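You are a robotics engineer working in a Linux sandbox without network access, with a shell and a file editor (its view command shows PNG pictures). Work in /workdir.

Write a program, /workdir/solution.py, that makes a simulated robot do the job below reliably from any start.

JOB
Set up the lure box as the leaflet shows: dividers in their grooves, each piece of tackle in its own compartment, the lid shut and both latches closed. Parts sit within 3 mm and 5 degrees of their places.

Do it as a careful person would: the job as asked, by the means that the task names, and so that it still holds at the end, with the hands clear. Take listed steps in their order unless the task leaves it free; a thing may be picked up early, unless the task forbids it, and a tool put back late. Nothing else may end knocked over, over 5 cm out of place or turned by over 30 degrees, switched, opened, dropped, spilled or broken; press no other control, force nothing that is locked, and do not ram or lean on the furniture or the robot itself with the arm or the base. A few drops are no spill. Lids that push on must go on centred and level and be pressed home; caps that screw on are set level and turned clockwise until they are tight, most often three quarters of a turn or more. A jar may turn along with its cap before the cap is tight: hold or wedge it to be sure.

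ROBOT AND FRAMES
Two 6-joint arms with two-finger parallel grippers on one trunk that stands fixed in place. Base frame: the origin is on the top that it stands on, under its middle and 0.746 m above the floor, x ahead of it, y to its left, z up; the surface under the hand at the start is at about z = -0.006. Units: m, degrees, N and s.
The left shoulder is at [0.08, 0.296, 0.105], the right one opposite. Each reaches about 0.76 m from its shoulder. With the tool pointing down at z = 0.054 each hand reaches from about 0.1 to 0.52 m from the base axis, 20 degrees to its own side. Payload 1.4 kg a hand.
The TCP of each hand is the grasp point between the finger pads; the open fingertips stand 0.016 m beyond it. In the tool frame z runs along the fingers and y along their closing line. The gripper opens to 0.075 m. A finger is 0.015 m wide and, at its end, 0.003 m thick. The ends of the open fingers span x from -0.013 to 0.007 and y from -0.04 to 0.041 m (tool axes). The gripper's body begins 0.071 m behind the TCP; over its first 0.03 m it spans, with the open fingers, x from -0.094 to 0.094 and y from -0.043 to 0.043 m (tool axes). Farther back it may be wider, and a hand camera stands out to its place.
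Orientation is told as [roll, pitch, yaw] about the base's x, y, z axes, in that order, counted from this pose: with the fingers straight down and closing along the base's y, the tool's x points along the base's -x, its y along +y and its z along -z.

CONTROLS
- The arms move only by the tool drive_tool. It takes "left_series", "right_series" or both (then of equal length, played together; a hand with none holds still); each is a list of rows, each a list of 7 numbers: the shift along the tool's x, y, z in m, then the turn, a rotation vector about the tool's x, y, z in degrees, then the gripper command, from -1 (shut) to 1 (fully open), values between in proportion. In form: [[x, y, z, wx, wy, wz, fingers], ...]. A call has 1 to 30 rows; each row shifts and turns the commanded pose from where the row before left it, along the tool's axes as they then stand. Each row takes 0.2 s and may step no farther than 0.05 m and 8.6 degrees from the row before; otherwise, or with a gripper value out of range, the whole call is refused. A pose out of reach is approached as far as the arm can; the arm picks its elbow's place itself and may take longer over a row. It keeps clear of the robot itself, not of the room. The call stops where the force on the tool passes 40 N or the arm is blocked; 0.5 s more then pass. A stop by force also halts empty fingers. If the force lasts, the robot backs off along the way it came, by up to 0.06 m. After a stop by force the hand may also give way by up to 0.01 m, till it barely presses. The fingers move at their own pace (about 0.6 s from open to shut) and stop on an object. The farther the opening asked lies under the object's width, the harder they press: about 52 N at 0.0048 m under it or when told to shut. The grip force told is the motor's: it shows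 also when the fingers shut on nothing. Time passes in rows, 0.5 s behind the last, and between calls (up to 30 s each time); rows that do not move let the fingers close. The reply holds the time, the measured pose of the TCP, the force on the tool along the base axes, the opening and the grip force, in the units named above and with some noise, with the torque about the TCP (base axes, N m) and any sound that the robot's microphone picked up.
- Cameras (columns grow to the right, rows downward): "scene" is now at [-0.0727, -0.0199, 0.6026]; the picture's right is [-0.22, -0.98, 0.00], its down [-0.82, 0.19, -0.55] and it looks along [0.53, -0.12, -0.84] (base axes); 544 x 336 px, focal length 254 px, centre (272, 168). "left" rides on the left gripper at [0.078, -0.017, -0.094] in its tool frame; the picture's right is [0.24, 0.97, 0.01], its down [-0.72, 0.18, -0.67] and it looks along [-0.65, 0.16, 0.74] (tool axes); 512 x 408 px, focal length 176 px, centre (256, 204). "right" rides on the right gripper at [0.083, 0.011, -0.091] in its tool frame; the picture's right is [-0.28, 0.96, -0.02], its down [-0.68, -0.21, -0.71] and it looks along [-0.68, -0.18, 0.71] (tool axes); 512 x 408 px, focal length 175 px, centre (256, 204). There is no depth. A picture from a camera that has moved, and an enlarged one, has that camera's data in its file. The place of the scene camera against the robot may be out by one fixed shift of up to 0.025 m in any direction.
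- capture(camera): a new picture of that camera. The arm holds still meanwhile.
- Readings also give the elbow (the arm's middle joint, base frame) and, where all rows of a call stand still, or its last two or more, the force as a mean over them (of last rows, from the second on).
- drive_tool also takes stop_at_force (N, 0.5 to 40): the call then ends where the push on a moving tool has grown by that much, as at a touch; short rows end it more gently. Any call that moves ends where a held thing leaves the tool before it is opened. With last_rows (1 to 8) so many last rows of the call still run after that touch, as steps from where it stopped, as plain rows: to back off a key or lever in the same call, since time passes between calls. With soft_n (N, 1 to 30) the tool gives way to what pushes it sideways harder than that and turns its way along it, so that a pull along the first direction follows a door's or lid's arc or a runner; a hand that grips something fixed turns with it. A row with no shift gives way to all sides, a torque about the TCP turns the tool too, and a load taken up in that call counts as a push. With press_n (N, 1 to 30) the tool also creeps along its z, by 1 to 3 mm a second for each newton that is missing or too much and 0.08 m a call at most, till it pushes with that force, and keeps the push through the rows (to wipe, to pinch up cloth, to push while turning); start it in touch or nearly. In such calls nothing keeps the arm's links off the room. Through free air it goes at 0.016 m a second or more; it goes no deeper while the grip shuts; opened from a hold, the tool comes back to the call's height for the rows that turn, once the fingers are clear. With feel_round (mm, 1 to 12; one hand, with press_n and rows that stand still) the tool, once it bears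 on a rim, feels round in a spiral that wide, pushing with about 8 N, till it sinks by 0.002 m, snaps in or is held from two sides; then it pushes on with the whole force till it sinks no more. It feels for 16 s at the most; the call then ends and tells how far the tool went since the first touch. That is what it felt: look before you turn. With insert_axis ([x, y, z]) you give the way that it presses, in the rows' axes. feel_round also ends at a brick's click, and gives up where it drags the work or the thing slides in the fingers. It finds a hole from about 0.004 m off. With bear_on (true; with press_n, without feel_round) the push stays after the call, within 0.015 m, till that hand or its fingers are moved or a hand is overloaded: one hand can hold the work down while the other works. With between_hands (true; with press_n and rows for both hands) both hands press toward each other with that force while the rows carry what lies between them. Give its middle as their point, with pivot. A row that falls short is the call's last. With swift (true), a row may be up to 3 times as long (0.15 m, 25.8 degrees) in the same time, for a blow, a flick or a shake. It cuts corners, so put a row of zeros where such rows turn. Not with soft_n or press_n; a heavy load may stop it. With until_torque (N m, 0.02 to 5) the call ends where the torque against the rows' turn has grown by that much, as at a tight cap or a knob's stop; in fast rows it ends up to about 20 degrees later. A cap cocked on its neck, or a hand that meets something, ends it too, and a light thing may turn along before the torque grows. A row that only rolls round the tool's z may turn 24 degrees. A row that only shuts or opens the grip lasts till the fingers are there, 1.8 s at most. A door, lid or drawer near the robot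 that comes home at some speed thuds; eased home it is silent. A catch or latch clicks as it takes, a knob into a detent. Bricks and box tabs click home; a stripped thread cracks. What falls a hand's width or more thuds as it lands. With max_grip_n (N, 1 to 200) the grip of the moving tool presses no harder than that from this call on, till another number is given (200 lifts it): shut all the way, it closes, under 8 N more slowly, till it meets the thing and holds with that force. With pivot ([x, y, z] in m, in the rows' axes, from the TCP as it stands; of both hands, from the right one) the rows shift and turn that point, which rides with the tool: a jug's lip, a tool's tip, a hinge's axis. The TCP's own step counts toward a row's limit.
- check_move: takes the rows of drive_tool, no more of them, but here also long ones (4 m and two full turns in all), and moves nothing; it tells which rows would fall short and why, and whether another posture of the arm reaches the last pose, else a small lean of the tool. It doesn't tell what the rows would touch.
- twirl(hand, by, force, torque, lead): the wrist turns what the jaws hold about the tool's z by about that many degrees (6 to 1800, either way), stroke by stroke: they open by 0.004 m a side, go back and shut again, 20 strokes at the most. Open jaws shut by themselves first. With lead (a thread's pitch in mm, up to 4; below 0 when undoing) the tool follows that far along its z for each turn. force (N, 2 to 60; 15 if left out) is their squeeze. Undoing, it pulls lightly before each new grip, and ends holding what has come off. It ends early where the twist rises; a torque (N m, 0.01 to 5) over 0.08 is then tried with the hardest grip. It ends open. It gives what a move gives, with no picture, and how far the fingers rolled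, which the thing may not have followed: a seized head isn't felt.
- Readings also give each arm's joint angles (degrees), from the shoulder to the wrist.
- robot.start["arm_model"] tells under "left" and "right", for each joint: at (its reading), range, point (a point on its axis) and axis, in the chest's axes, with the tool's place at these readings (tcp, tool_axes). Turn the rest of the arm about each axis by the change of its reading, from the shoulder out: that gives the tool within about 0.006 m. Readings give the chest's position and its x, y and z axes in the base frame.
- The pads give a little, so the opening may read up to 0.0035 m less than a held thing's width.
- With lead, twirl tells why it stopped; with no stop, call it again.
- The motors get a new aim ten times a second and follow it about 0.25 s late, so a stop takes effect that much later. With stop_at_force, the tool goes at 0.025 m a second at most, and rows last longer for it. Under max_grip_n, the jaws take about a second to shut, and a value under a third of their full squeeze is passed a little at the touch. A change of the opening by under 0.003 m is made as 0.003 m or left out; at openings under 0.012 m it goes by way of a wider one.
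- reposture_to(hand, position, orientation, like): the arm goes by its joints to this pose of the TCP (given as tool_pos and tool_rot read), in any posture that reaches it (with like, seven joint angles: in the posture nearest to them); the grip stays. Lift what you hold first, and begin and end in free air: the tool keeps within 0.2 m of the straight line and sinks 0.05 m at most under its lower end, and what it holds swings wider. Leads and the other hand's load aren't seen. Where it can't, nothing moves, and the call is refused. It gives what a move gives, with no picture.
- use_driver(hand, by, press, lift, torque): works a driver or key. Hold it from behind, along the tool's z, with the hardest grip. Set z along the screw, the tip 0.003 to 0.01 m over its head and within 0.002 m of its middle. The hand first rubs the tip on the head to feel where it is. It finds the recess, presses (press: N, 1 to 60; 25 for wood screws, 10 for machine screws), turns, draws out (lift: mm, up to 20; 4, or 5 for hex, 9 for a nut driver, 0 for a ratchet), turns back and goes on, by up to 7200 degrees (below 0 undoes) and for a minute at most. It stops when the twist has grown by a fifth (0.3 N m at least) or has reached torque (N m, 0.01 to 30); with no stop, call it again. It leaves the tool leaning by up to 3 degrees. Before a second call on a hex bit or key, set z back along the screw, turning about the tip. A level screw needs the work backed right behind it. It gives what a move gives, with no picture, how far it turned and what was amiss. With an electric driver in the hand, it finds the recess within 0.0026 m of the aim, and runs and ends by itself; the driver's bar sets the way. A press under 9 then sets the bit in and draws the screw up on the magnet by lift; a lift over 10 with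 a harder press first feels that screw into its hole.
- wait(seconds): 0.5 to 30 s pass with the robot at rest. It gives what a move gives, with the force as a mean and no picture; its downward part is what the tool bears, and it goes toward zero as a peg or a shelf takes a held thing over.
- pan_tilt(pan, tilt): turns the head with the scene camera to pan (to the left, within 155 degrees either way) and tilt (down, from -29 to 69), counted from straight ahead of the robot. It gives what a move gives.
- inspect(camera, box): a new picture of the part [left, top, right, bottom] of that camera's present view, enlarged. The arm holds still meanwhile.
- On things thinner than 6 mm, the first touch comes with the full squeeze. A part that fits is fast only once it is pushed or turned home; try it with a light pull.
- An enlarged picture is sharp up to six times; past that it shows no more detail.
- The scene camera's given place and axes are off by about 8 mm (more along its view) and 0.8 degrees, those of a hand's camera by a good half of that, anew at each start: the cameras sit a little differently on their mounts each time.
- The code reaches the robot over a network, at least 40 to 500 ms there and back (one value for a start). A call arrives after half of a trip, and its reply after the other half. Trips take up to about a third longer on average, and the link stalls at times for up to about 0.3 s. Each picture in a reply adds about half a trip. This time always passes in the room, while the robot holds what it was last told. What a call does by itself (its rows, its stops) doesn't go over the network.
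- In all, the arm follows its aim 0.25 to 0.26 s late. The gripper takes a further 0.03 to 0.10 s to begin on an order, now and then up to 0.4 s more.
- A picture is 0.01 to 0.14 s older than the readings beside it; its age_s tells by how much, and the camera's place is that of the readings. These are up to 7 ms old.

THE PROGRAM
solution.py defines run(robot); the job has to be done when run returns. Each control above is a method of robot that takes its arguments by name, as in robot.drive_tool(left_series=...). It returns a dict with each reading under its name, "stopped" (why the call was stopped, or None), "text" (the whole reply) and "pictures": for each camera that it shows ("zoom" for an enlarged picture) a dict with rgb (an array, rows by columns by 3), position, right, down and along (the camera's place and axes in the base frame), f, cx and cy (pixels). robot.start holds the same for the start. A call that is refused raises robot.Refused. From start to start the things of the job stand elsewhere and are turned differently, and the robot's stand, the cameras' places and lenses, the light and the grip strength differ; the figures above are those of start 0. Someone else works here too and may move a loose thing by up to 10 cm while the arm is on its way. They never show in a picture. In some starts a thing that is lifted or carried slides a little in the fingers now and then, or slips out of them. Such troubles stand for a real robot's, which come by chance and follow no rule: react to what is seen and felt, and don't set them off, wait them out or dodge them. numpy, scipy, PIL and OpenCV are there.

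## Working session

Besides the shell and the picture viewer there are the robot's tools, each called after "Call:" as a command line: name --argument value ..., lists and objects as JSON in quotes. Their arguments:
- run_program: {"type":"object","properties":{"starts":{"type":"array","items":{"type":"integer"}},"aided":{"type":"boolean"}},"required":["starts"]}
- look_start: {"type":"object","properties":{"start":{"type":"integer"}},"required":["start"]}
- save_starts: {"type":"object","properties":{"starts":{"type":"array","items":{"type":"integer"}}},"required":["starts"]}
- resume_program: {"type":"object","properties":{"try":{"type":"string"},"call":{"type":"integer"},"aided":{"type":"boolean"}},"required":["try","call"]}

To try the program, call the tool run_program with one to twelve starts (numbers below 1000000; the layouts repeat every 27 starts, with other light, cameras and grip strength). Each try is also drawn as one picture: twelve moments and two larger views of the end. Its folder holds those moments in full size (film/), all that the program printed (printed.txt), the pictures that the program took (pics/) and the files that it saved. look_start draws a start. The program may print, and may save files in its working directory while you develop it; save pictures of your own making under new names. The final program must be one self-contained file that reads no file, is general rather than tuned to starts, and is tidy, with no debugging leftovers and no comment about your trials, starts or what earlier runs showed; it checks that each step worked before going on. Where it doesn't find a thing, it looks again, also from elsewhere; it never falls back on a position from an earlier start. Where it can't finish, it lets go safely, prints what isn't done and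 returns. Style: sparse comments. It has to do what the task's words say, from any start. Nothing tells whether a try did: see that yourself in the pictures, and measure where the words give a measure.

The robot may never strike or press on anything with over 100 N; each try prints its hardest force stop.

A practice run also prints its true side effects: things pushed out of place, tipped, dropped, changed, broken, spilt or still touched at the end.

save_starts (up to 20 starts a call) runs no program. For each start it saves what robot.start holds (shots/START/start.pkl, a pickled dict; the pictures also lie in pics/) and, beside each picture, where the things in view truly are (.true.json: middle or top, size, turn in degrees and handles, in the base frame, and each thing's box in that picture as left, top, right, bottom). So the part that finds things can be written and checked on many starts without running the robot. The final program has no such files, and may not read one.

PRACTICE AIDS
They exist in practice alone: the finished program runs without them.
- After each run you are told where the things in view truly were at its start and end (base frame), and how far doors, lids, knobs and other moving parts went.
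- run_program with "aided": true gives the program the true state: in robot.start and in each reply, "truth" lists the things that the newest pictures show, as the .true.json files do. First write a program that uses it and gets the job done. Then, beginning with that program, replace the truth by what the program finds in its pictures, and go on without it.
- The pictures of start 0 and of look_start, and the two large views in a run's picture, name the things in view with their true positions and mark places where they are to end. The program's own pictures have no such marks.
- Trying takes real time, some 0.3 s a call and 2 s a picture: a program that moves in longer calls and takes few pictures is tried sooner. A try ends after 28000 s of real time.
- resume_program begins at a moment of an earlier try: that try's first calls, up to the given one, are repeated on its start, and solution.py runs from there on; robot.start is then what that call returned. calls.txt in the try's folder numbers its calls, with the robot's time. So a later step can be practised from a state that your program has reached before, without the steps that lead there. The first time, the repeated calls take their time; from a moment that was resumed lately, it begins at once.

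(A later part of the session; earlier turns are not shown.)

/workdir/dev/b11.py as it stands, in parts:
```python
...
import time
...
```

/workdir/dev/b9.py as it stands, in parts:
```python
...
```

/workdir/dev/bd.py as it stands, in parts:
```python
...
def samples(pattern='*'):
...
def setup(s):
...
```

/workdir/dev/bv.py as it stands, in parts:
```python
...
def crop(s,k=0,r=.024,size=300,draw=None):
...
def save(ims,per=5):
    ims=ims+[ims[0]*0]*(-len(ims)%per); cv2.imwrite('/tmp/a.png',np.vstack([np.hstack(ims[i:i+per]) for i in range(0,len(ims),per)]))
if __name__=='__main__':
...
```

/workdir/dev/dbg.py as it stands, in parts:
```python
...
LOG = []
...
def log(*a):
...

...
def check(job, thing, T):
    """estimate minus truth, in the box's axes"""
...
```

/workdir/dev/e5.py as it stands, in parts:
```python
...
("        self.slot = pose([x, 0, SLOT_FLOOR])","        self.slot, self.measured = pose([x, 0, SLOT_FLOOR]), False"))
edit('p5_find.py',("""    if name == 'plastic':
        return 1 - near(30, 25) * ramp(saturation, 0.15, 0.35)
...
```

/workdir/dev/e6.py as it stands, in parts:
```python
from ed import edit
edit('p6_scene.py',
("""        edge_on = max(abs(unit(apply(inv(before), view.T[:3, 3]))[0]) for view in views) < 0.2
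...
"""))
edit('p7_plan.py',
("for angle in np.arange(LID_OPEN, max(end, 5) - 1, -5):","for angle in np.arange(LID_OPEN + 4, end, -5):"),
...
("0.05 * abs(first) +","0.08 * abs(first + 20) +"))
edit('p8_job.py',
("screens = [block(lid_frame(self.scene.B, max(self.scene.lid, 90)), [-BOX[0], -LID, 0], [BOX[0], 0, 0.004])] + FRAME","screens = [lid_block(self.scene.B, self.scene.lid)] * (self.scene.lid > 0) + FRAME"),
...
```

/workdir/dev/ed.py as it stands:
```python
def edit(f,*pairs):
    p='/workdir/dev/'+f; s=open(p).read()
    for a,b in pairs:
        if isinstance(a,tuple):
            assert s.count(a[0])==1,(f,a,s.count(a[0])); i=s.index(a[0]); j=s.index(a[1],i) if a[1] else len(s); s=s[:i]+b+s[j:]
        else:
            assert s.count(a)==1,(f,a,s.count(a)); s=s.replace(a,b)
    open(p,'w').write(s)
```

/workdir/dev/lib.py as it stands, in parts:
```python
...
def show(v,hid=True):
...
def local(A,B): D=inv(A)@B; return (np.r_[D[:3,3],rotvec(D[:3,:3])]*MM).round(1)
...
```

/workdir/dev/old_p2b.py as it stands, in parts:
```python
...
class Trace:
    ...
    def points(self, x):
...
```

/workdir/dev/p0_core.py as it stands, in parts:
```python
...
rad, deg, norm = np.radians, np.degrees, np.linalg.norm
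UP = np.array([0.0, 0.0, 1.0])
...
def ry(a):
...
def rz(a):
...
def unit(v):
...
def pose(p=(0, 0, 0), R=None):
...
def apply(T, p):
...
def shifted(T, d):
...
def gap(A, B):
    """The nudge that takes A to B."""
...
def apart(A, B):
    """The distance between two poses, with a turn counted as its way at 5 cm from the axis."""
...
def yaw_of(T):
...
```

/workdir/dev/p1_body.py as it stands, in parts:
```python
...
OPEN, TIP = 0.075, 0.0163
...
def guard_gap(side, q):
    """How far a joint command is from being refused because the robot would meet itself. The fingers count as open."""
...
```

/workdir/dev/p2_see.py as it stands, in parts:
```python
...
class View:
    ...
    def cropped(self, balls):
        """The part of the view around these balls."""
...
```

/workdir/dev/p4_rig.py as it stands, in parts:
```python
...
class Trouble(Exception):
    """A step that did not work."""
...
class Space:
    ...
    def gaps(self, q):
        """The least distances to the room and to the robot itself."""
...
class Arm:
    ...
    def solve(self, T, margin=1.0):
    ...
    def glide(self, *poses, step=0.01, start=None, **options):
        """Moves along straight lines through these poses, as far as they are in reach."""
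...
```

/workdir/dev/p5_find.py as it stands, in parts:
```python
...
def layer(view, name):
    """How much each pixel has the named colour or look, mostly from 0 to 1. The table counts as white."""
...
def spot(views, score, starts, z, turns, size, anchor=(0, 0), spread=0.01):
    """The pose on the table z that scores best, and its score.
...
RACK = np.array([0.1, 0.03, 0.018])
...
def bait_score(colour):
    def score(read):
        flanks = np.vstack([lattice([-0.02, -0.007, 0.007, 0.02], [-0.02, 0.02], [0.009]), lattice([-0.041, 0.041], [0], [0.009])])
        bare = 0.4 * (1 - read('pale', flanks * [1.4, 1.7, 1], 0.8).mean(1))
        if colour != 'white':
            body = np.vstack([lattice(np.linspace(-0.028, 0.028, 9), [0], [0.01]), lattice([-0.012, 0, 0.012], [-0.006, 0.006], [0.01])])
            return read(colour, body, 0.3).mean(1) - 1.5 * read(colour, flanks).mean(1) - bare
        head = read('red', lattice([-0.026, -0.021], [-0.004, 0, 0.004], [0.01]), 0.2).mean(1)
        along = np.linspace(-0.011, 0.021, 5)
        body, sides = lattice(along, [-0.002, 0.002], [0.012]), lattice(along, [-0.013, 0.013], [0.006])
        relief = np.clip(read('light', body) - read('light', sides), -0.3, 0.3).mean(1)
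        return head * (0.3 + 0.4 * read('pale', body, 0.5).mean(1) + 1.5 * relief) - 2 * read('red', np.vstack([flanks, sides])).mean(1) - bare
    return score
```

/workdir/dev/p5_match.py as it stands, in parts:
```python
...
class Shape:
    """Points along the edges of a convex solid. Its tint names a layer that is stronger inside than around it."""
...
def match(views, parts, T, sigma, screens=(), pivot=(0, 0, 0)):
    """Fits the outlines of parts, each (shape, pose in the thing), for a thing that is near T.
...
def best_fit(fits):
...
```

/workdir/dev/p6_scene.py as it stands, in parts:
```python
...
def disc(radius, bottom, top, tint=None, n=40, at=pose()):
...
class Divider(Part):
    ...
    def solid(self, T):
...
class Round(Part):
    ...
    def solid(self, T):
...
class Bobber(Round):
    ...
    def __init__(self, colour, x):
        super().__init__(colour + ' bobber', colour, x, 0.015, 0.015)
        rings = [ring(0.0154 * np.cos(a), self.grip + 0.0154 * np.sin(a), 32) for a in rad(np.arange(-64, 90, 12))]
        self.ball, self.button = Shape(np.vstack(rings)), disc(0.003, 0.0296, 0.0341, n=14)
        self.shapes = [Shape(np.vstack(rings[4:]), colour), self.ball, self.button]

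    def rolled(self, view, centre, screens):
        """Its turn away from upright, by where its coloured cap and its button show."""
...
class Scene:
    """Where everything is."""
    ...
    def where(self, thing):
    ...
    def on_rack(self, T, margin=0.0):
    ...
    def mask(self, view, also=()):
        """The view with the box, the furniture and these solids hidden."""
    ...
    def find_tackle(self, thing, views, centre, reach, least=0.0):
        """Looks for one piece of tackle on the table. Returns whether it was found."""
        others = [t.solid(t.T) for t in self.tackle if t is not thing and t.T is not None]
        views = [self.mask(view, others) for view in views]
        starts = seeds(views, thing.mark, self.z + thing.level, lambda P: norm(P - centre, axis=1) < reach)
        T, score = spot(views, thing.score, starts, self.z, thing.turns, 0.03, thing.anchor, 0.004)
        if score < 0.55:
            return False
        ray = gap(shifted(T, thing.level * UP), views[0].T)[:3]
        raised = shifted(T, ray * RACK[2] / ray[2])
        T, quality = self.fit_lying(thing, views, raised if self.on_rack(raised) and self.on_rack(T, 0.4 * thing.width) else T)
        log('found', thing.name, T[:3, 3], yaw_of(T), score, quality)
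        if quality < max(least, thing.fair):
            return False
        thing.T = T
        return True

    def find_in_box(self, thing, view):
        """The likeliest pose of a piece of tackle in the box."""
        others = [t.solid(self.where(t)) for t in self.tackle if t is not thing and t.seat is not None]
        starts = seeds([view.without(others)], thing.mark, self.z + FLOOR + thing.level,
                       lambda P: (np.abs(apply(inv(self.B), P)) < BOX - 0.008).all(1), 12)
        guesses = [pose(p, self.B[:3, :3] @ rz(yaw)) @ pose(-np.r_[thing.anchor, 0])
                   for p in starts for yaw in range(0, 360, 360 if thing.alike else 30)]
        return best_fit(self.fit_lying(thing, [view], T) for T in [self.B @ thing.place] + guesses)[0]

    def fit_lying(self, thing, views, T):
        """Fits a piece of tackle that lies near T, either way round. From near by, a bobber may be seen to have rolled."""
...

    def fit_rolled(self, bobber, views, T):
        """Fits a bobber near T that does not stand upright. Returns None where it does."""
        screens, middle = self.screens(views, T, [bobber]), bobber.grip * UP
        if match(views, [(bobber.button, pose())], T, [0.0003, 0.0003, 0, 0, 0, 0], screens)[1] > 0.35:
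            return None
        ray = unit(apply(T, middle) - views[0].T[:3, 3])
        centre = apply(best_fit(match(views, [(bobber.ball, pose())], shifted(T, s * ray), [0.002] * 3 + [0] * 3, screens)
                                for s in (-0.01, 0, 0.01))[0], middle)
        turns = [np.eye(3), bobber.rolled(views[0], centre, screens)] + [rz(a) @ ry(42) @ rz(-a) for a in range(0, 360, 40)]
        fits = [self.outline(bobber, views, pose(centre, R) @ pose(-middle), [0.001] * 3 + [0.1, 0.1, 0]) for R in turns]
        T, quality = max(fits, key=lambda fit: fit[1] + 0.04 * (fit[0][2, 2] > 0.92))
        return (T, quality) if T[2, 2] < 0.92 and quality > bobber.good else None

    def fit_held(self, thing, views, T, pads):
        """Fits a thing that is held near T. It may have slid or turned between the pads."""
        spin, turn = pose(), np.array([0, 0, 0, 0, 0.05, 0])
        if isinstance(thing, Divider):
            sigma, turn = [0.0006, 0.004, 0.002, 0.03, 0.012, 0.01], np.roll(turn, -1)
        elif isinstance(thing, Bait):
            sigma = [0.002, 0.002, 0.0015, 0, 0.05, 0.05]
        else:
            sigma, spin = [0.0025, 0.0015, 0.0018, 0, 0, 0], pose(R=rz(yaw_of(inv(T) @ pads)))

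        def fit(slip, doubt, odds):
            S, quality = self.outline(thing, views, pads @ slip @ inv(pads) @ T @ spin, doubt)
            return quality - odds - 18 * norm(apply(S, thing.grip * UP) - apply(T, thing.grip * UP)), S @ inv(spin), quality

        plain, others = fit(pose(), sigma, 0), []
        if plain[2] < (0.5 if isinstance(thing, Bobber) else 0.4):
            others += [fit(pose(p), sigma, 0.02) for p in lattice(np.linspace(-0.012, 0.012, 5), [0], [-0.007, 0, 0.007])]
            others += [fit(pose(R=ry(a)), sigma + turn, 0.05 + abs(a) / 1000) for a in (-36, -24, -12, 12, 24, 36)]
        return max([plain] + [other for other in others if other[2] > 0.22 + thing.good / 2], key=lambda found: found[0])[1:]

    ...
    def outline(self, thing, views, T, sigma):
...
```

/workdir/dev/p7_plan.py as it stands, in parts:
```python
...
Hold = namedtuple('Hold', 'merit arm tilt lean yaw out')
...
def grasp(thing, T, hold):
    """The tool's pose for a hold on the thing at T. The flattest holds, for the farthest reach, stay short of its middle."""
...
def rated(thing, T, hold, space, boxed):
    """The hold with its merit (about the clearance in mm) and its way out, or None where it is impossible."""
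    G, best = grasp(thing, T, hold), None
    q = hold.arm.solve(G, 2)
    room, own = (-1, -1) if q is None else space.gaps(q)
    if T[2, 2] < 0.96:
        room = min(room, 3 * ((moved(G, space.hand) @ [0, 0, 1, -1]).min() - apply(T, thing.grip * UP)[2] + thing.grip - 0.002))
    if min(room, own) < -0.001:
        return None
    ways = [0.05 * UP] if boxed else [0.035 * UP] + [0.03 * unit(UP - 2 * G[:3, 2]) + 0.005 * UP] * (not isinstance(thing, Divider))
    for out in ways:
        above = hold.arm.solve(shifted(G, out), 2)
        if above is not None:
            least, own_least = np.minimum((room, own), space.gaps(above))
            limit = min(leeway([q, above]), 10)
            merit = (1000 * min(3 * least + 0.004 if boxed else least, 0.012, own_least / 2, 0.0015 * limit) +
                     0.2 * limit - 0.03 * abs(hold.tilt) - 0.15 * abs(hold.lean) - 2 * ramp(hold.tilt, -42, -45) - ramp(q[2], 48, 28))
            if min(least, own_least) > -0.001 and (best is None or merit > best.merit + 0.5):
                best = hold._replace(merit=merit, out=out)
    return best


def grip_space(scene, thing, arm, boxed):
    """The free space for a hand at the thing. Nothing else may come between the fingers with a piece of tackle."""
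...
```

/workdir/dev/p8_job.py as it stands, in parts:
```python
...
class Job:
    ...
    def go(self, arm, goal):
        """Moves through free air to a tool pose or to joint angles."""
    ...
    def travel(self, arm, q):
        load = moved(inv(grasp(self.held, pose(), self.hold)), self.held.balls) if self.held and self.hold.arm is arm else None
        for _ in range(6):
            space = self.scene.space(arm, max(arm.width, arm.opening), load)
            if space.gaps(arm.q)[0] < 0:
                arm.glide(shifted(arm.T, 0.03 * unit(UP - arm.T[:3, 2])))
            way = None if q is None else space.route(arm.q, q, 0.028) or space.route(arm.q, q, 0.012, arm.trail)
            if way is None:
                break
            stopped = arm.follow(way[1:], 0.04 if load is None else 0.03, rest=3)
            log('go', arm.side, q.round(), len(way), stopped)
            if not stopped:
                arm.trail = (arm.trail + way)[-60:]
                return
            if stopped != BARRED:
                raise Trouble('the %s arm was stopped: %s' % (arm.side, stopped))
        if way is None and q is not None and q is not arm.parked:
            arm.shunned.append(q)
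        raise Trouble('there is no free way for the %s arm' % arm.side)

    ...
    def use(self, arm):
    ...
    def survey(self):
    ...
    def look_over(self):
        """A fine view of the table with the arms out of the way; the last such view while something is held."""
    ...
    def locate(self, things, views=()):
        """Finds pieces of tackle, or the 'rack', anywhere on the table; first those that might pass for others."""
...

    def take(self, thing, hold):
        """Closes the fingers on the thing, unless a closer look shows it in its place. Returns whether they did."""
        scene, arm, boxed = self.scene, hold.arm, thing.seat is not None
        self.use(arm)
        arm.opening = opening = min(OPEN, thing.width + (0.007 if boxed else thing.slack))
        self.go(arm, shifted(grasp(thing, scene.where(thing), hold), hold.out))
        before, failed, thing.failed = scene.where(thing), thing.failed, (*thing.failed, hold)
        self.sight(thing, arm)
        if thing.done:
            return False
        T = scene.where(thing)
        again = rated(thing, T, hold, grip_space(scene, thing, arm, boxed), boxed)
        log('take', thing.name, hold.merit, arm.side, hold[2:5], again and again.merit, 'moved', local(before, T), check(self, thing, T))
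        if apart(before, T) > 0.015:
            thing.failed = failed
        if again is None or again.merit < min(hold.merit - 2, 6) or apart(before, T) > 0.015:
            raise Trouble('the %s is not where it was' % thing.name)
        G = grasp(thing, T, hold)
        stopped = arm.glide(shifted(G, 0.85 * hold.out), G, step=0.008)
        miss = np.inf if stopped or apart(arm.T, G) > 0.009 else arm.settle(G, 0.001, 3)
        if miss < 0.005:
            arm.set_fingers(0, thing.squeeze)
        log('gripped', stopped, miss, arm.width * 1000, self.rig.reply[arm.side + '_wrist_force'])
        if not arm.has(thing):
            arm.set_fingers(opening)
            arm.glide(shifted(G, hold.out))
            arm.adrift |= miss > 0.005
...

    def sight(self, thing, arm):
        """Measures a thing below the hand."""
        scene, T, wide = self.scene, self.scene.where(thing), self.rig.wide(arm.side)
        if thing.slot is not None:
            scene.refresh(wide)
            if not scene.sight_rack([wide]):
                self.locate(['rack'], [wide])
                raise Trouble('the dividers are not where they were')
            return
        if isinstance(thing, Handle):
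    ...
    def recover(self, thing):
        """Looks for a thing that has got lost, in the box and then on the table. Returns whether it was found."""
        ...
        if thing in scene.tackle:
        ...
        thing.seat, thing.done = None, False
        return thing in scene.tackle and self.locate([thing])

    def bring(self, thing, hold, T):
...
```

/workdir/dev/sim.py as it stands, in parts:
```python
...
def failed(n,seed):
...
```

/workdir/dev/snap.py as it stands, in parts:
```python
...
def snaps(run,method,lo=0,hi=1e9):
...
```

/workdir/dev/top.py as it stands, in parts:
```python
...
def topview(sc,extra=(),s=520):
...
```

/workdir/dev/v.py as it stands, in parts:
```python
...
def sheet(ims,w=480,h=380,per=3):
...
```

```bash
cd /workdir/dev; time python3 bb.py h 6 35
```

```text
held 89 q [0.24 0.35 0.53] along 0.42 sd 2.73 across [0.9 2.2] bad 16
038_216 395 held true tilt 1 q 0.27 along 0.8 across 1.6 tilt 2
038_223 378 held true tilt 2 q 0.44 along -1.4 across 1.0 tilt 45
038_225 595 held true tilt 0 q 0.34 along 14.1 across 1.0 tilt 17
038_229 400 held true tilt 0 q 0.45 along 7.4 across 0.8 tilt 2
039_216 416 held true tilt 1 q 0.50 along 4.9 across 1.4 tilt 6
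039_219 266 held true tilt 0 q 0.24 along 7.3 across 1.2 tilt 17
039_221 367 held true tilt 0 q 0.36 along 6.3 across 0.3 tilt 3
039_231 408 held true tilt 1 q 0.64 along 0.5 across 1.9 tilt 33
040_302 348 held true tilt 0 q 0.36 along 5.5 across 2.3 tilt 9
040_302 439 held true tilt 6 q 0.50 along -5.2 across 0.4 tilt 1
040_304 243 held true tilt 0 q 0.37 along 6.7 across 5.0 tilt 30
040_306 373 held true tilt 0 q 0.59 along 2.6 across 2.2 tilt 29
040_306 547 held true tilt 1 q 0.44 along 4.7 across 0.6 tilt 2
041_304 295 held true tilt 0 q 0.28 along 10.5 across 3.1 tilt 28
041_304 312 held true tilt 0 q 0.51 along -1.5 across 1.3 tilt 44
041_304 322 held true tilt 0 q 0.52 along 1.4 across 0.6 tilt 41
real	2m41.105s
user	4m48.700s
sys	0m25.290s
```

```bash
cd /workdir/dev; cp /tmp/a.png /tmp/h.png; cat > bx.py <<'E'
from bv import *
ims=[]
for a in sys.argv[1:]:
    run,call=a.split(':'); s=[s for s in samples(run.replace('_','_start')) if s['call']==int(call)][0]
    sc,th,views=setup(s); T,q=sc.fit_lying(th,views,s['T']); ims.append(crop(s,size=240,draw=[(T,(0,255,0))]))
    T,q=sc.outline(th,views,pose(apply(T,.0145*UP)-.0145*UP),[.002]*3+[.03,.03,0]); print(q); ims.append(crop(s,size=240,draw=[(T,(0,255,0))]))
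save(ims,6); cv2.imwrite('/tmp/a.png',np.vstack([cv2.imread('/tmp/a.png'),cv2.imread('/tmp/h.png')]))
E
python3 bx.py 034_216:304 039_238:385 041_421:219
```

```text
0.6605379440097846
0.4058024192623335
0.7111294437109618
```

View /tmp/a.png

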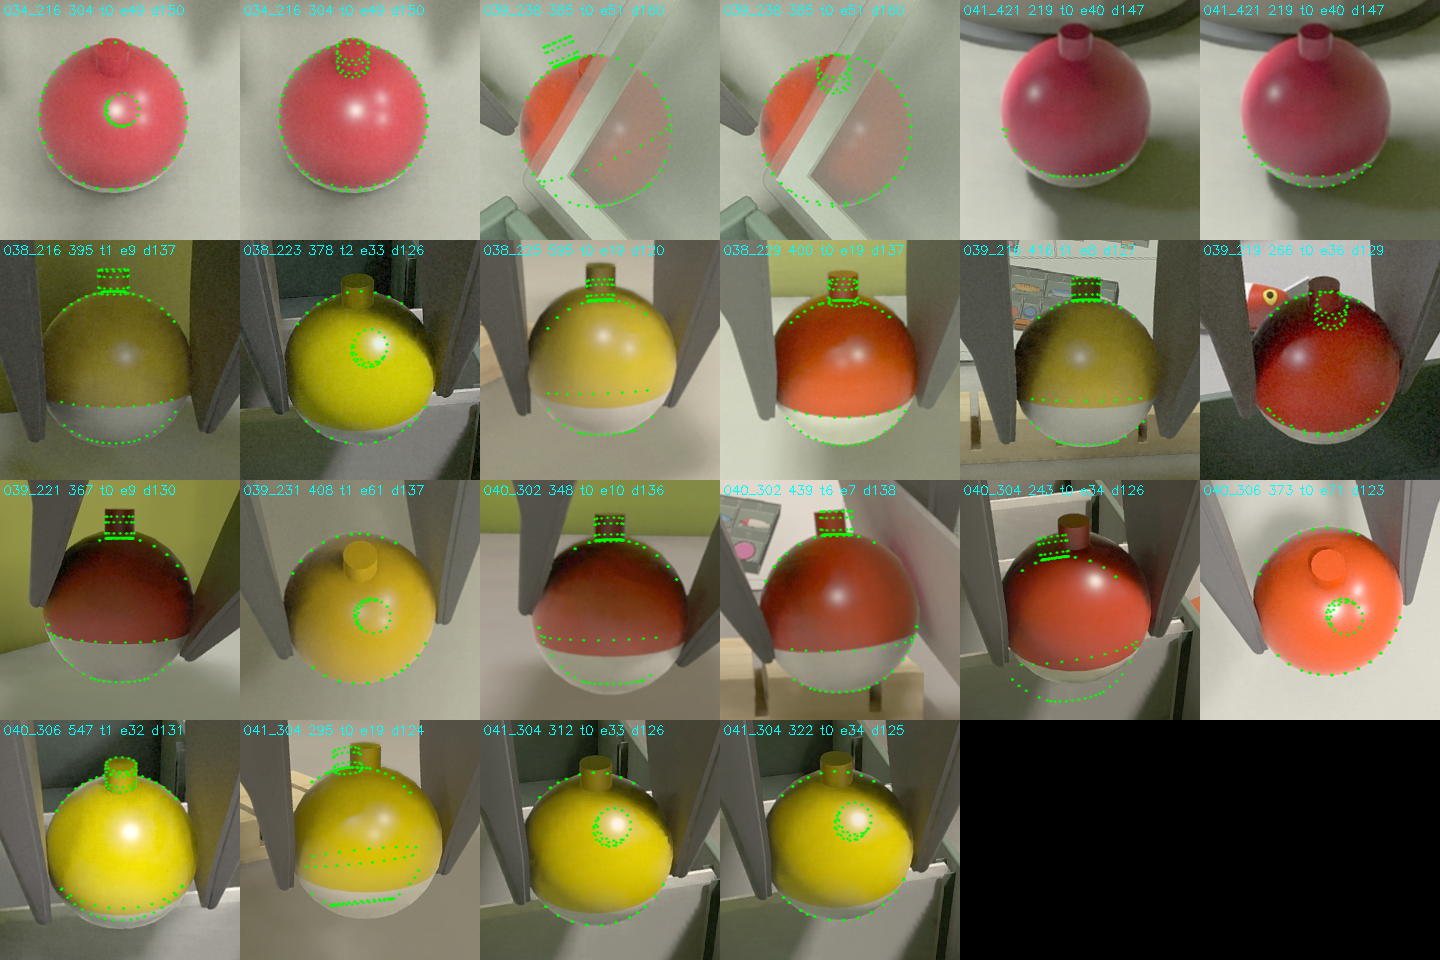

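```bash
cd /workdir/dev; cat > /tmp/e.py <<'E'
import sys; sys.path.insert(0,'/workdir/dev')
from ed import edit
edit('p6_scene.py',(("    def fit_rolled","    def fit_held"),
"""    def fit_rolled(self, bobber, views, T):
        \"\"\"Fits a bobber near T that does not stand upright, else returns None. A glint in its middle may look like its button.\"\"\"
        screens, middle = self.screens(views, T, [bobber]), bobber.grip * UP
        ray = unit(apply(T, middle) - views[0].T[:3, 3])

        def button(S):
            return match(views, [(bobber.button, pose())], S, [0.0003, 0.0003, 0, 0, 0, 0], screens)[1]

        if button(T) > 0.35:
            return None
        centre = apply(best_fit(match(views, [(bobber.ball, pose())], shifted(T, s * ray), [0.002] * 3 + [0] * 3, screens)
                                for s in (-0.01, 0, 0.01))[0], middle)
        turns = [np.eye(3), bobber.rolled(views[0], centre, screens)] + [rz(a) @ ry(42) @ rz(-a) for a in range(0, 360, 40)]
        fits = [self.outline(bobber, views, pose(centre, R) @ pose(-middle), [0.001] * 3 + [0.1, 0.1, 0]) for R in turns]
        T, quality = max(fits, key=lambda fit: fit[1] + (0.04 if fit[0][2, 2] > 0.92 else -0.08 * (fit[0][:3, 2] @ ray < -0.93)))
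        return (T, quality) if quality > bobber.good and T[2, 2] < (0.92 if button(T) > 0.25 else 0.3) else None

"""),("""            others += [fit(pose(R=ry(a)), sigma + turn, 0.05 + abs(a) / 1000) for a in (-36, -24, -12, 12, 24, 36)]
""","""        if plain[2] < 0.4 and not isinstance(thing, Bobber):
            others += [fit(pose(R=ry(a)), sigma + turn, 0.05 + abs(a) / 1000) for a in (-36, -24, -12, 12, 24, 36)]
"""),("if plain[2] < (0.5 if isinstance(thing, Bobber) else 0.4):","if plain[2] < 0.46:"))
E
python3 /tmp/e.py; python3 bb.py ls; python3 bb.py h 7 0; python3 - <<'E'
import glob,re,collections
C=collections.Counter()
for f in glob.glob('../runs/03[4-9]*/out.txt')+glob.glob('../runs/04*/out.txt'):
    n=None
    for l in open(f):
        m=re.match(r'\d+ \d+ take (.*?) -?\d+\.\d+ ',l)
        if m: n=m[1].split()[-1]
        m=re.match(r'(\d+) \d+ held (\S+) \[(.*?)\].* tilt (\d+)',l)
        if m and n:
            r=[abs(float(x)) for x in m[3].split()[3:5]]
            C[n,int(m[4])>5,max(r)>5]+=1; n=None
print(sorted(C.items()))
E
```

```text
lying 146 q [0.35 0.46 0.66] along 0.54 sd 1.62 across [1.8 5.6] bad 2
seat 158 q [0.46 0.47 0.57] along 0.38 sd 0.59 across [0.8 1.8] bad 2
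034_223 346 lying true tilt 0 q 0.47 along 4.9 across 11.3 tilt 0
037_242 478 seat true tilt 42 q 0.32 along -2.9 across 2.3 tilt 0
038_225 588 lying true tilt 0 q 0.46 along 6.1 across 12.3 tilt 0
041_307 402 seat true tilt 42 q 0.26 along 0.4 across 2.4 tilt 0
held 89 q [0.34 0.43 0.53] along -0.30 sd 1.27 across [0.9 2.2] bad 7
039_216 416 held true tilt 1 q 0.58 along 4.7 across 1.2 tilt 1
040_302 439 held true tilt 6 q 0.48 along -5.2 across 0.4 tilt 0
040_304 354 held true tilt 40 q 0.28 along 2.3 across 1.4 tilt 4
040_306 547 held true tilt 1 q 0.41 along 5.3 across 0.6 tilt 0
041_304 315 held true tilt 45 q 0.32 along -1.8 across 2.5 tilt 4
041_307 355 held true tilt 35 q 0.39 along -1.7 across 2.8 tilt 4
041_307 372 held true tilt 43 q 0.28 along -2.3 across 2.5 tilt 0
[(('bobber', False, False), 130), (('bobber', False, True), 3), (('bobber', True, False), 2), (('crankbait', False, False), 141), (('crankbait', False, True), 3), (('crankbait', True, False), 6), (('crankbait', True, True), 4), (('divider', False, False), 381), (('spool', False, False), 51), (('tub', False, False), 117)]
```

```bash
cd /workdir/dev; cat > /tmp/e.py <<'E'
import sys; sys.path.insert(0,'/workdir/dev')
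from ed import edit
edit('p6_scene.py',("""        return (T, quality) if quality > bobber.good and""","""        log('rolled', quality, fits[0][1], button(T), deg(np.arccos(T[2, 2])))
        return (T, quality) if quality > bobber.good and"""))
E
python3 /tmp/e.py; sed -i 's/^ims=\[\]/ims=[]; lib.LOG[:]=[print]/; s/print(q); //' bx.py; python3 bx.py 037_242:478 041_307:402 041_307:387 041_307:384 040_302:388 034_216:304 039_238:385 041_421:219
```

```text
rolled 0.572 0.365 0.000 34.772
rolled 0.602 0.358 0.000 42.295
rolled 0.552 0.432 0.293 41.132
rolled 0.531 0.420 0.280 41.516
rolled 0.800 0.540 0.828 36.643
rolled 0.658 0.658 0.343 0.311
rolled 0.460 0.407 0.144 49.021
rolled 0.824 0.690 0.000 37.119
```

```bash
cd /workdir/dev; cat > /tmp/e.py <<'E'
import sys; sys.path.insert(0,'/workdir/dev')
from ed import edit
edit('p6_scene.py',("disc(0.003, 0.0296, 0.0341, n=14)","disc(0.003, 0.0296, 0.0341, n=42)"),("self.ball, self.button]","self.ball, Shape(self.button.points[::3])]"),("0.92 if button(T) > 0.25","0.92 if button(T) > 0.2"))
edit('p7_plan.py',("""    ways = [0.05 * UP] if boxed else [0.035 * UP] + [0.03 * unit(UP - 2 * G[:3, 2]) + 0.005 * UP] * (not isinstance(thing, Divider))
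""","""    ways = [0.035 * UP] if thing.slot is not None and not boxed else [0.05 * UP, 0.045 * unit(UP - 2 * G[:3, 2]) + 0.007 * UP][:2 - boxed]
"""))
edit('p8_job.py',(("    def take(self","        stopped = arm.glide(shifted(G, 0.85"),'''    def take(self, thing, hold):
        """Closes the fingers on the thing, unless a closer look shows it in its place. Returns whether they did."""
        arm = hold.arm
        self.use(arm)
        arm.opening = opening = min(OPEN, thing.width + (thing.slack if thing.seat is None else 0.007))
        self.go(arm, shifted(grasp(thing, self.scene.where(thing), hold), hold.out))
        thing.failed += (hold,)
        G, share = self.aim_at(thing, hold), 0.85
        if thing.done:
            return False
        if thing.T is not None:
            arm.glide(shifted(G, 0.6 * hold.out), rest=3)
            G, share = self.aim_at(thing, hold), 0.5
'''),("shifted(G, 0.85 * hold.out), G,","shifted(G, share * hold.out), G,"),('''    def sight(self, thing, arm):
''','''    def aim_at(self, thing, hold):
        """Returns the tool's pose for the hold after a look at the thing, provided that the hold still suits it."""
        before, boxed = self.scene.where(thing), thing.seat is not None
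        self.sight(thing, hold.arm)
        T = self.scene.where(thing)
        again = rated(thing, T, hold, grip_space(self.scene, thing, hold.arm, boxed), boxed)
        log('take', thing.name, hold.merit, hold.arm.side, hold[2:5], again and again.merit, 'moved', local(before, T), check(self, thing, T))
        if apart(before, T) > 0.015:
            thing.failed = thing.failed[:-1]
        if not thing.done and (again is None or again.merit < min(hold.merit - 2, 6) or apart(before, T) > 0.015):
            raise Trouble('the %s is not where it was' % thing.name)
        return grasp(thing, T, hold)

    def sight(self, thing, arm):
'''),("max(arm.width, arm.opening), load)","max(arm.width, arm.opening), load, dip=-0.017)"))
E
python3 /tmp/e.py; python3 bx.py 037_242:478 041_307:402 041_307:387 041_307:384 040_302:388 034_216:304 039_238:385 041_421:219; cat top.py | head -30; sed -n 1,40p sim.py
```

```text
rolled 0.572 0.365 0.560 34.772
rolled 0.602 0.358 0.000 42.295
rolled 0.552 0.432 0.429 41.132
rolled 0.531 0.420 0.419 41.516
rolled 0.800 0.540 0.856 36.643
rolled 0.460 0.407 0.235 49.021
rolled 0.824 0.690 0.000 37.119
import cv2,numpy as np
from lib import *
def topview(sc,extra=(),s=520):
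    im=np.full((int(1.0*s),int(1.6*s),3),255,np.uint8); f=lambda P:np.int32(np.c_[(0.5-P[:,1])*s,(0.85-P[:,0])*s])
    for b,c in [(b,(0,0,0)) for b in sc.blocks()]+[(b,(200,0,0)) for b in FRAME]+[(b,(0,0,255)) for b in extra]:
        cv2.polylines(im,[cv2.convexHull(f(corners(b)))],True,c)
    for t in sc.tackle:
        if t.T is not None: cv2.putText(im,t.name[:7],tuple(map(int,f(t.T[None,:3,3])[0])),0,.4,(0,120,0))
    return im
"""sim.py seed[,seed..] start... : the planner alone, with teleports. Seeds > 0 add noise and moved things."""
from snap import *
import time
def load_job(n):
    b,pic,T,hidden,white,lenses=pickle.load(open('sims/%s.pkl'%n,'rb')); job=Un(io.BytesIO(b)).load(); fresh={t.name:t for t in tackle_list()}
    for t in job.scene.tackle: t.__dict__.update(fresh[t.name].__dict__)
    v=View(pic,T); v.hidden,v.white=hidden,white; job.overview=v; job.rig.lenses=lenses; job.begun=set()
    for a in job.arms.values(): a.shunned=[]
    for t in job.scene.tackle:
        if t.T is not None and t.T[2,2]<.99: t.T=pose([*apply(t.T,t.grip*UP)[:2],job.scene.z])
    return job
class SArm(Arm):
    def put(s,q):
        for _ in range(3): s.links=s.links+q-s.q
    def follow(s,way,step=0,**o):
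        s.width=s.opening or s.width
        for a,b in zip([s.q]+way,way):
            for q in np.linspace(a,b,6)[1:]:
                if guard_gap(s.side,q-s.errors)<0: s.shunned.append(q); s.rig.ev.append('BARRED'); return BARRED
        if way: s.put(way[-1])
    def settle(s,T,*a): return norm(gap(s.T,T)[:3])
    def press(s,*a): pass
    def anchor(s): s.adrift=False
    def set_fingers(s,o,force=None): s.opening=o; s.width=o or s.rig.wanted.width
class Sim(Job):
    def face(s,*a): pass
    def calibrate(s,arm):
        s.rig.ev.append('cal'+arm.side)
        if len(s.viewpoints(arm,s.box_outline(),60))<4: s.rig.able.remove(arm); raise Trouble('no view')
        arm.calibrated=True
    def look_over(s):
        if not s.held: s.park()
        return s.overview
    def check_seats(s,t): return True
    def sight(s,thing,arm):
        s.rig.wanted=thing; sc=s.scene; r=s.rng
        if thing.seat is not None: thing.done=not isinstance(thing,Handle); return
        if not s.fuzz: return
        if thing.slot is not None:
            if not isinstance(thing,Handle) and not hasattr(thing,'seen'): thing.seen=1; thing.slot=thing.slot@pose([0,r.normal()*.003,0])
```

```bash
cd /workdir/dev; cat > /tmp/e.py <<'E'
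import sys; sys.path.insert(0,'/workdir/dev')
from ed import edit
edit('p6_scene.py',("        return (T, quality) if quality > bobber.good and T[2, 2] < (0.92 if button(T) > 0.2 else 0.3) else None\n",
"        beyond_doubt = quality > bobber.good and (button(T) > 0.3 or quality > fits[0][1] + 0.17)\n        return (T, quality) if T[2, 2] < 0.92 and beyond_doubt else None\n"))
edit('p7_plan.py',("if thing.slot is not None and not boxed else","if isinstance(thing, Divider) and not boxed else"))
E
python3 /tmp/e.py; cat > k21.py <<'E'
from snap import *
from v import sheet
run=sys.argv[1]; ims=[]
i,job,a=next(snaps(run,'survey')); lib.LOG[:]=[print]
old=lib.Scene.find_tackle
def ft(sc,th,views,*a):
    r=old(sc,th,views,*a)
    if th.name.startswith('white'):
        v=sc.mask(views[0],[t.solid(t.T) for t in sc.tackle if t is not th and t.T is not None])
        for p in ([.091,-.15,0],[.361,.073,0]):
            c=v.cropped(np.array([[*p,.06]])); ims.extend([show(c),cv2.cvtColor(np.uint8(layer(c,'red')*255),cv2.COLOR_GRAY2BGR)]); old(sc,th,views,np.array(p),.06)
        sheet(ims,350,300,4); raise SystemExit
    return r
lib.Scene.find_tackle=ft
job.survey()
E
python3 k21.py 041_start420 | tail -3
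```

```text
found white crankbait [0.361 0.074 0.   ] 117.330 0.789 0.220
found white crankbait [ 0.093 -0.149  0.   ] -87.917 0.736 0.410
found white crankbait [0.361 0.074 0.   ] 117.328 0.789 0.220
```

View /tmp/a.png

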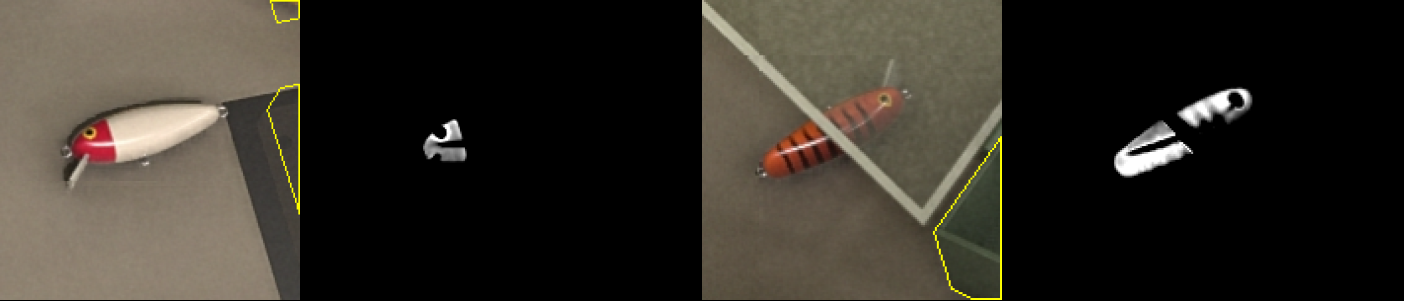

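```bash
cd /workdir/dev; cat > /tmp/e.py <<'E'
import sys; sys.path.insert(0,'/workdir/dev')
from ed import edit
edit('p6_scene.py',(("        T, score = spot(views, thing.score, starts","    def find_in_box"),
"""        fits = [(None, 0.0)]
        while len(fits) < 4 and fits[-1][1] < thing.good:
            T, score = spot(views, thing.score, starts, self.z, thing.turns, 0.03, thing.anchor, 0.004)
            if score < 0.5:
                break
            starts = starts[norm(starts - apply(T, [*thing.anchor, thing.level]), axis=1) > 0.015]
            ray = gap(shifted(T, thing.level * UP), views[0].T)[:3]
            raised = shifted(T, ray * RACK[2] / ray[2])
            fits.append(self.fit_lying(thing, views, raised if self.on_rack(raised) and self.on_rack(T, 0.4 * thing.width) else T))
            log('found', thing.name, fits[-1][0][:3, 3], yaw_of(fits[-1][0]), score, fits[-1][1])
        T, quality = best_fit(fits)
        if quality < max(least, thing.fair):
            return False
        thing.T = T
        return True

"""))
edit('p5_find.py',("- 2 * read('red', np.vstack([flanks, sides])).mean(1) - bare","- 3 * read('red', np.vstack([flanks, sides, body[4:]])).mean(1) - bare"))
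edit('p8_job.py',("""        return thing in scene.tackle and self.locate([thing])
""","""        if thing in scene.tackle and not self.locate([thing]):
            # It may have been taken for another piece.
            loose = [t for t in scene.tackle if t.seat is None]
            for t in loose:
                t.T = None
            self.locate([thing], [self.look_over()])
            self.locate(loose, [self.overview])
        return thing.T is not None
"""))
E
python3 /tmp/e.py; python3 k21.py 041_start420 | tail -12; ls b*.py; head -3 b1.py b2.py b3.py b4.py b8.py b9.py b10.py b11.py | grep -v "^$" | cut -c1-150
```

```text
cal [0.    0.544 0.521 0.491 0.571 0.422 0.477 0.568]
found leader spool [ 0.424 -0.527  0.   ] 0.000 0.953 0.590
found orange crankbait [0.354 0.087 0.   ] -52.852 0.574 0.098
found orange crankbait [0.361 0.074 0.   ] 117.525 0.553 0.256
found orange crankbait [0.362 0.074 0.   ] 114.082 0.501 0.251
found red bobber [ 0.223 -0.23   0.   ] 0.000 0.713 0.636
found split shot tub [0.129 0.077 0.   ] 0.000 1.000 0.766
found yellow bobber [ 0.147 -0.238  0.   ] 0.000 1.000 0.726
found swivel tub [ 0.536 -0.236  0.   ] 0.000 1.000 0.699
found blue crankbait [0.18  0.167 0.   ] -122.631 0.997 0.313
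found white crankbait [ 0.093 -0.149  0.   ] -87.910 0.735 0.409
found white crankbait [ 0.093 -0.149  0.   ] -87.917 0.736 0.410
b1.py
b10.py
b11.py
b12.py
b13.py
b2.py
b3.py
b4.py
b5.py
b6.py
b7.py
b8.py
b9.py
bb.py
bd.py
bg.py
bt.py
bv.py
bx.py
==> b1.py <==
from rp import *
import pickle
cases=[]
==> b2.py <==
from lib import *
C=[c for c in pickle.load(open('/tmp/cases.pkl','rb')) if 'bobber' in c['name'] and c['n']>385]
def mk(d): v=View(d,d['T']); v.hidden=d['hidden']; v.white=d['white']; return v
==> b3.py <==
from lib import *
from collections import Counter
for run in sorted(os.listdir('/workdir/runs'))[-12:]:
==> b4.py <==
exec(open('b2.py').read().split('ims=[]')[0])
D=[]
for c in C:
==> b8.py <==
"""held fits, new against logged; hover fits with free height"""
from snap import *
import re,time
==> b9.py <==
"""collects rack views"""
from snap import *
def one(run):
==> b10.py <==
from snap import *
def cases():
    for run,i,pic,T,hidden,white,rack,slots,true in pickle.load(open('/tmp/racks.pkl','rb')):
==> b11.py <==
from b10 import *
import time
def one(c):
```

```bash
cd /workdir/dev; sed -n 52,110p p1_body.py; cat > k22.py <<'E'
from snap import *
from top import topview
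i,job,(th,)=list(snaps('041_start421','stow',530,560))[-1]; sc=job.scene
cv2.imwrite('/tmp/a.png',topview(sc)); print(th.T[:3,3],[a.calibrated for a in job.arms.values()])
for arm in job.arms.values():
    sp=grip_space(sc,th,arm,False)
    for tilt in (0,-15,-30,-36,-42,-48,10,20,30,40):
        o=[]
        for lean in (-30,-15,0,15,30):
            for yaw in (0,180):
                G=grasp(th,th.T,Hold(0,arm,tilt,lean,yaw,None)); q=arm.solve(G,2)
                if q is not None: o.append('%d/%d:%d,%d,%d'%(lean,yaw,*(np.array(sp.gaps(q))*1e3),guard_gap(arm.side,q-arm.errors)*1e3))
        if o: print(arm.side,tilt,' '.join(o))
E
python3 k22.py
```

```text
# ---------------------------------------------------------------- the robot's body

OPEN, TIP = 0.075, 0.0163


def finger_balls():
    """One finger, its pad in the plane y = 0: a triangle that thickens towards the hand."""
    z, back, front, thick = np.array([[-60, -50, -40, -20, -10, 0, 16], [-94, -66, -50, -33, -27, -20, -5],
                                      [12.5, 11.7, 11, 9.4, 8.7, 8, 6], [23, 22, 18, 10.5, 6.5, 4.3, 2.4]]) / 1000
    rows = []
    for h in np.array([15, 11, 7, 3, -1, -5, -10, -15, -21, -28, -37, -48]) / 1000:
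        r = np.interp(h, z, thick) / 2
        rows.append(beads([np.interp(h, z, back) + r, r, h, r], [np.interp(h, z, front) - r, r, h, r], 3 + int(h < 5)))
    return np.vstack(rows)


FINGER = finger_balls()
HEEL = beads([-0.088, 0.012, -0.069, 0.012], [0.002, 0.012, -0.069, 0.012], 6)
PALM = np.array([[x, y, -0.086, 0.018] for x in (-0.081, -0.056, -0.032, -0.007) for y in (-0.029, 0, 0.029)])
BARREL = beads([-0.044, 0, -0.115, 0.032], [-0.044, 0, -0.19, 0.032], 4)
STALK = {side: np.vstack([beads([0, 0, -0.125, 0.012], [0.09, y, -0.107, 0.012], 5), [0.09, y, -0.105, 0.026]])
         for side, y in (('left', -0.016), ('right', 0.016))}
MAST = [drum(pose(), 0.053, -0.02, 0.04), drum(pose(), 0.042, 0, 0.095), drum(pose([0, 0, 0.08], ry(-19.5)), 0.02, 0, 0.48)]
FRAME = MAST + [block(pose(p * [1, 1, 0]), [-0.042, -0.107, -0.02], [0.039, 0.107, 0.009]) for p in ARM_BASE.values()] + [
    drum(pose(p * [1, 1, 0]), 0.04, 0, 0.13) for p in ARM_BASE.values()]


def hand_parts(side, width):
    finger, heel, flip = FINGER + [0, width / 2, 0, 0], HEEL + [0, width / 2, 0, 0], [1, -1, 1, 1]
    return [finger, finger * flip, heel, heel * flip, PALM, BARREL, STALK[side]]


def link_parts(side, q, stand):
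    """The tool's pose, and the wrist, forearm and upper arm."""
    T, (_, shoulder, elbow, wrist, knuckle, _), axes = chain(side, q)
    crook = elbow + 0.06 * rot(rad(FORE_BEND - 90) * axes[1]) @ unit(wrist - elbow)
    joint = np.array([[*wrist, 0.045], [*knuckle, 0.04], [*(knuckle - 0.06 * axes[4]), 0.042]])
    parts = [joint, beads([*crook, 0.05], [*wrist, 0.036], 7), beads([*shoulder, 0.042], [*elbow, 0.048], 7)]
    return stand @ T, [moved(stand, part) for part in parts]


GUARDED = np.vstack([beads([-3, 32, -3, 16], [-84, 49, -65, 16], 5), beads([-2, 52, -58, 13], [-52, 51, -70, 13], 4)])
GUARDED = np.vstack([GUARDED, GUARDED * [1, -1, 1, 1], beads([-27, -4, -130, 15], [85, 18, -112, 15], 5)]) / 1000
RODS = np.array([[0, 0, 0, 0, 0, 32, 52], [14, 0, 75, -178, 0, 530, 20], [-160, 0, 580, -150, 0, 640, 130],
                 [62, 223, 31, 62, 377, 31, 41], [60, 300, 0, 60, 300, 110, 46],
                 [62, -223, 31, 62, -377, 31, 41], [60, -300, 0, 60, -300, 110, 46]]) / 1000


def guard_gap(side, q):
    """How far a joint command is from being refused because the robot would meet itself. The fingers count as open."""
    T, (wrist, forearm, upper) = link_parts(side, q, pose())
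    balls = np.vstack([np.c_[np.vstack([forearm, wrist])[:, :3], [0.043] * 8 + [0.049, 0.039]],
                       moved(T, GUARDED * [1, 1 if side == 'right' else -1, 1, 1])])
    rods = np.vstack([[*upper[0, :3], *upper[-1, :3], 0.046], RODS])[:, None]
    P, d = balls[:, :3] - rods[..., :3], rods[..., 3:6] - rods[..., :3]
    gaps = norm(P - np.clip((P * d).sum(2) / (d * d).sum(2), 0, 1)[..., None] * d, axis=2) - balls[:, 3] - rods[..., 6]
    return min(gaps[0, len(forearm):].min(), gaps[1:].min())
[ 0.0687  0.1451 -0.0001] [True, False]
right 0 -30/0:21,-8,-5 -15/0:22,-14,-11 0/0:10,-27,-19 0/180:-9,0,-26 15/180:22,-17,-13 30/180:21,-1,-2
right -15 -30/0:21,0,-1 -15/0:22,-19,-14 0/0:0,-32,-22 0/180:1,-28,-20 15/180:22,-13,-10 30/180:21,3,1
right -30 -15/180:-25,0,-23 0/180:13,-19,-14 15/180:22,-7,-6 30/180:21,4,1
right -36 -15/180:-6,0,-19 0/180:20,-16,-12 15/180:22,-5,-5 30/180:21,-16,-12
right -42 -15/180:7,-22,-16 0/180:8,-14,-10 15/180:15,-3,-3 30/180:19,-30,-21
right -48 -15/180:-7,0,-13 0/180:-7,0,-8 15/180:0,-30,-21 30/180:6,-57,-39
right 10 -30/0:21,-20,-14 -15/0:22,-10,-8 0/0:22,-22,-16 0/180:-1,-40,-28 15/180:22,-19,-14 30/180:21,-4,-4
right 20 -30/0:21,-47,-33 -15/0:22,-19,-14 0/0:23,-18,-13 0/180:14,-40,-28 15/0:22,-20,-15 15/180:22,-24,-17 30/180:21,-6,-5
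right 30 -30/0:12,-77,-53 -15/0:18,-46,-32 0/0:22,-36,-25 15/0:18,-37,-26 15/180:18,-27,-19 30/180:12,-11,-8
right 40 -30/0:-4,0,-54 -15/0:0,-79,-54 0/0:2,-64,-44 15/0:0,-62,-43 15/180:0,-29,-20 30/180:-4,0,-13
left 0 -30/0:21,-21,-15 -30/180:21,-46,-32 -15/0:22,-4,-4 -15/180:22,-30,-21 0/0:24,-9,-7 0/180:24,-20,-14 15/0:22,-20,-15 15/180:22,-5,-5 30/0:21,-41,-29 30/180:21,-12,2
left -15 -30/0:21,3,0 -15/0:22,-5,-5 -15/180:22,-32,-23 0/0:22,-11,-9 0/180:22,-19,-14 15/0:22,-27,-19 15/180:22,-4,-4 30/0:21,-52,-36 30/180:21,-5,3
left -30 -30/0:21,4,1 -15/0:22,-7,-6 0/0:22,-13,-10 15/0:22,-26,-18 15/180:22,-7,-4 30/0:21,-45,-31 30/180:21,-16,-12
left -36 -30/0:21,3,0 -15/0:22,-7,-6 0/0:22,-13,-10 15/0:21,-27,-19 30/180:16,-50,-34
left -42 -30/0:19,2,0 -15/0:15,-8,-7 30/180:3,-82,-56
left -48 -30/0:6,4,1
left 10 -30/0:21,-53,-36 -30/180:21,-52,-36 -15/0:22,-37,-26 -15/180:22,-27,-19 0/0:23,-8,-6 0/180:23,-19,-14 15/0:22,-11,-9 15/180:22,-7,-6 30/0:21,-28,-20 30/180:21,0,1
left 20 -30/0:21,-61,-42 -30/180:21,-52,-36 -15/0:22,-35,-23 -15/180:22,-29,-20 0/0:23,-6,-5 0/180:23,-17,-13 15/0:22,-7,-6 15/180:22,-8,-6 30/0:21,-14,-10 30/180:21,2,0
left 30 -30/0:12,-68,-46 -30/180:12,-45,-31 -15/0:18,-23,-15 -15/180:18,-27,-19 0/0:22,-4,-4 0/180:22,-15,-11 15/0:18,-5,-4 15/180:18,-9,-7 30/0:12,-10,-8 30/180:12,0,0
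left 40 -30/0:-4,0,-22 -30/180:-4,0,-23 -15/0:0,-5,-1 -15/180:0,-22,-16 0/0:2,-2,-3 0/180:2,-13,-10 15/0:0,-2,-3 15/180:0,-10,-8 30/0:-4,0,-7 30/180:-4,0,-2
```

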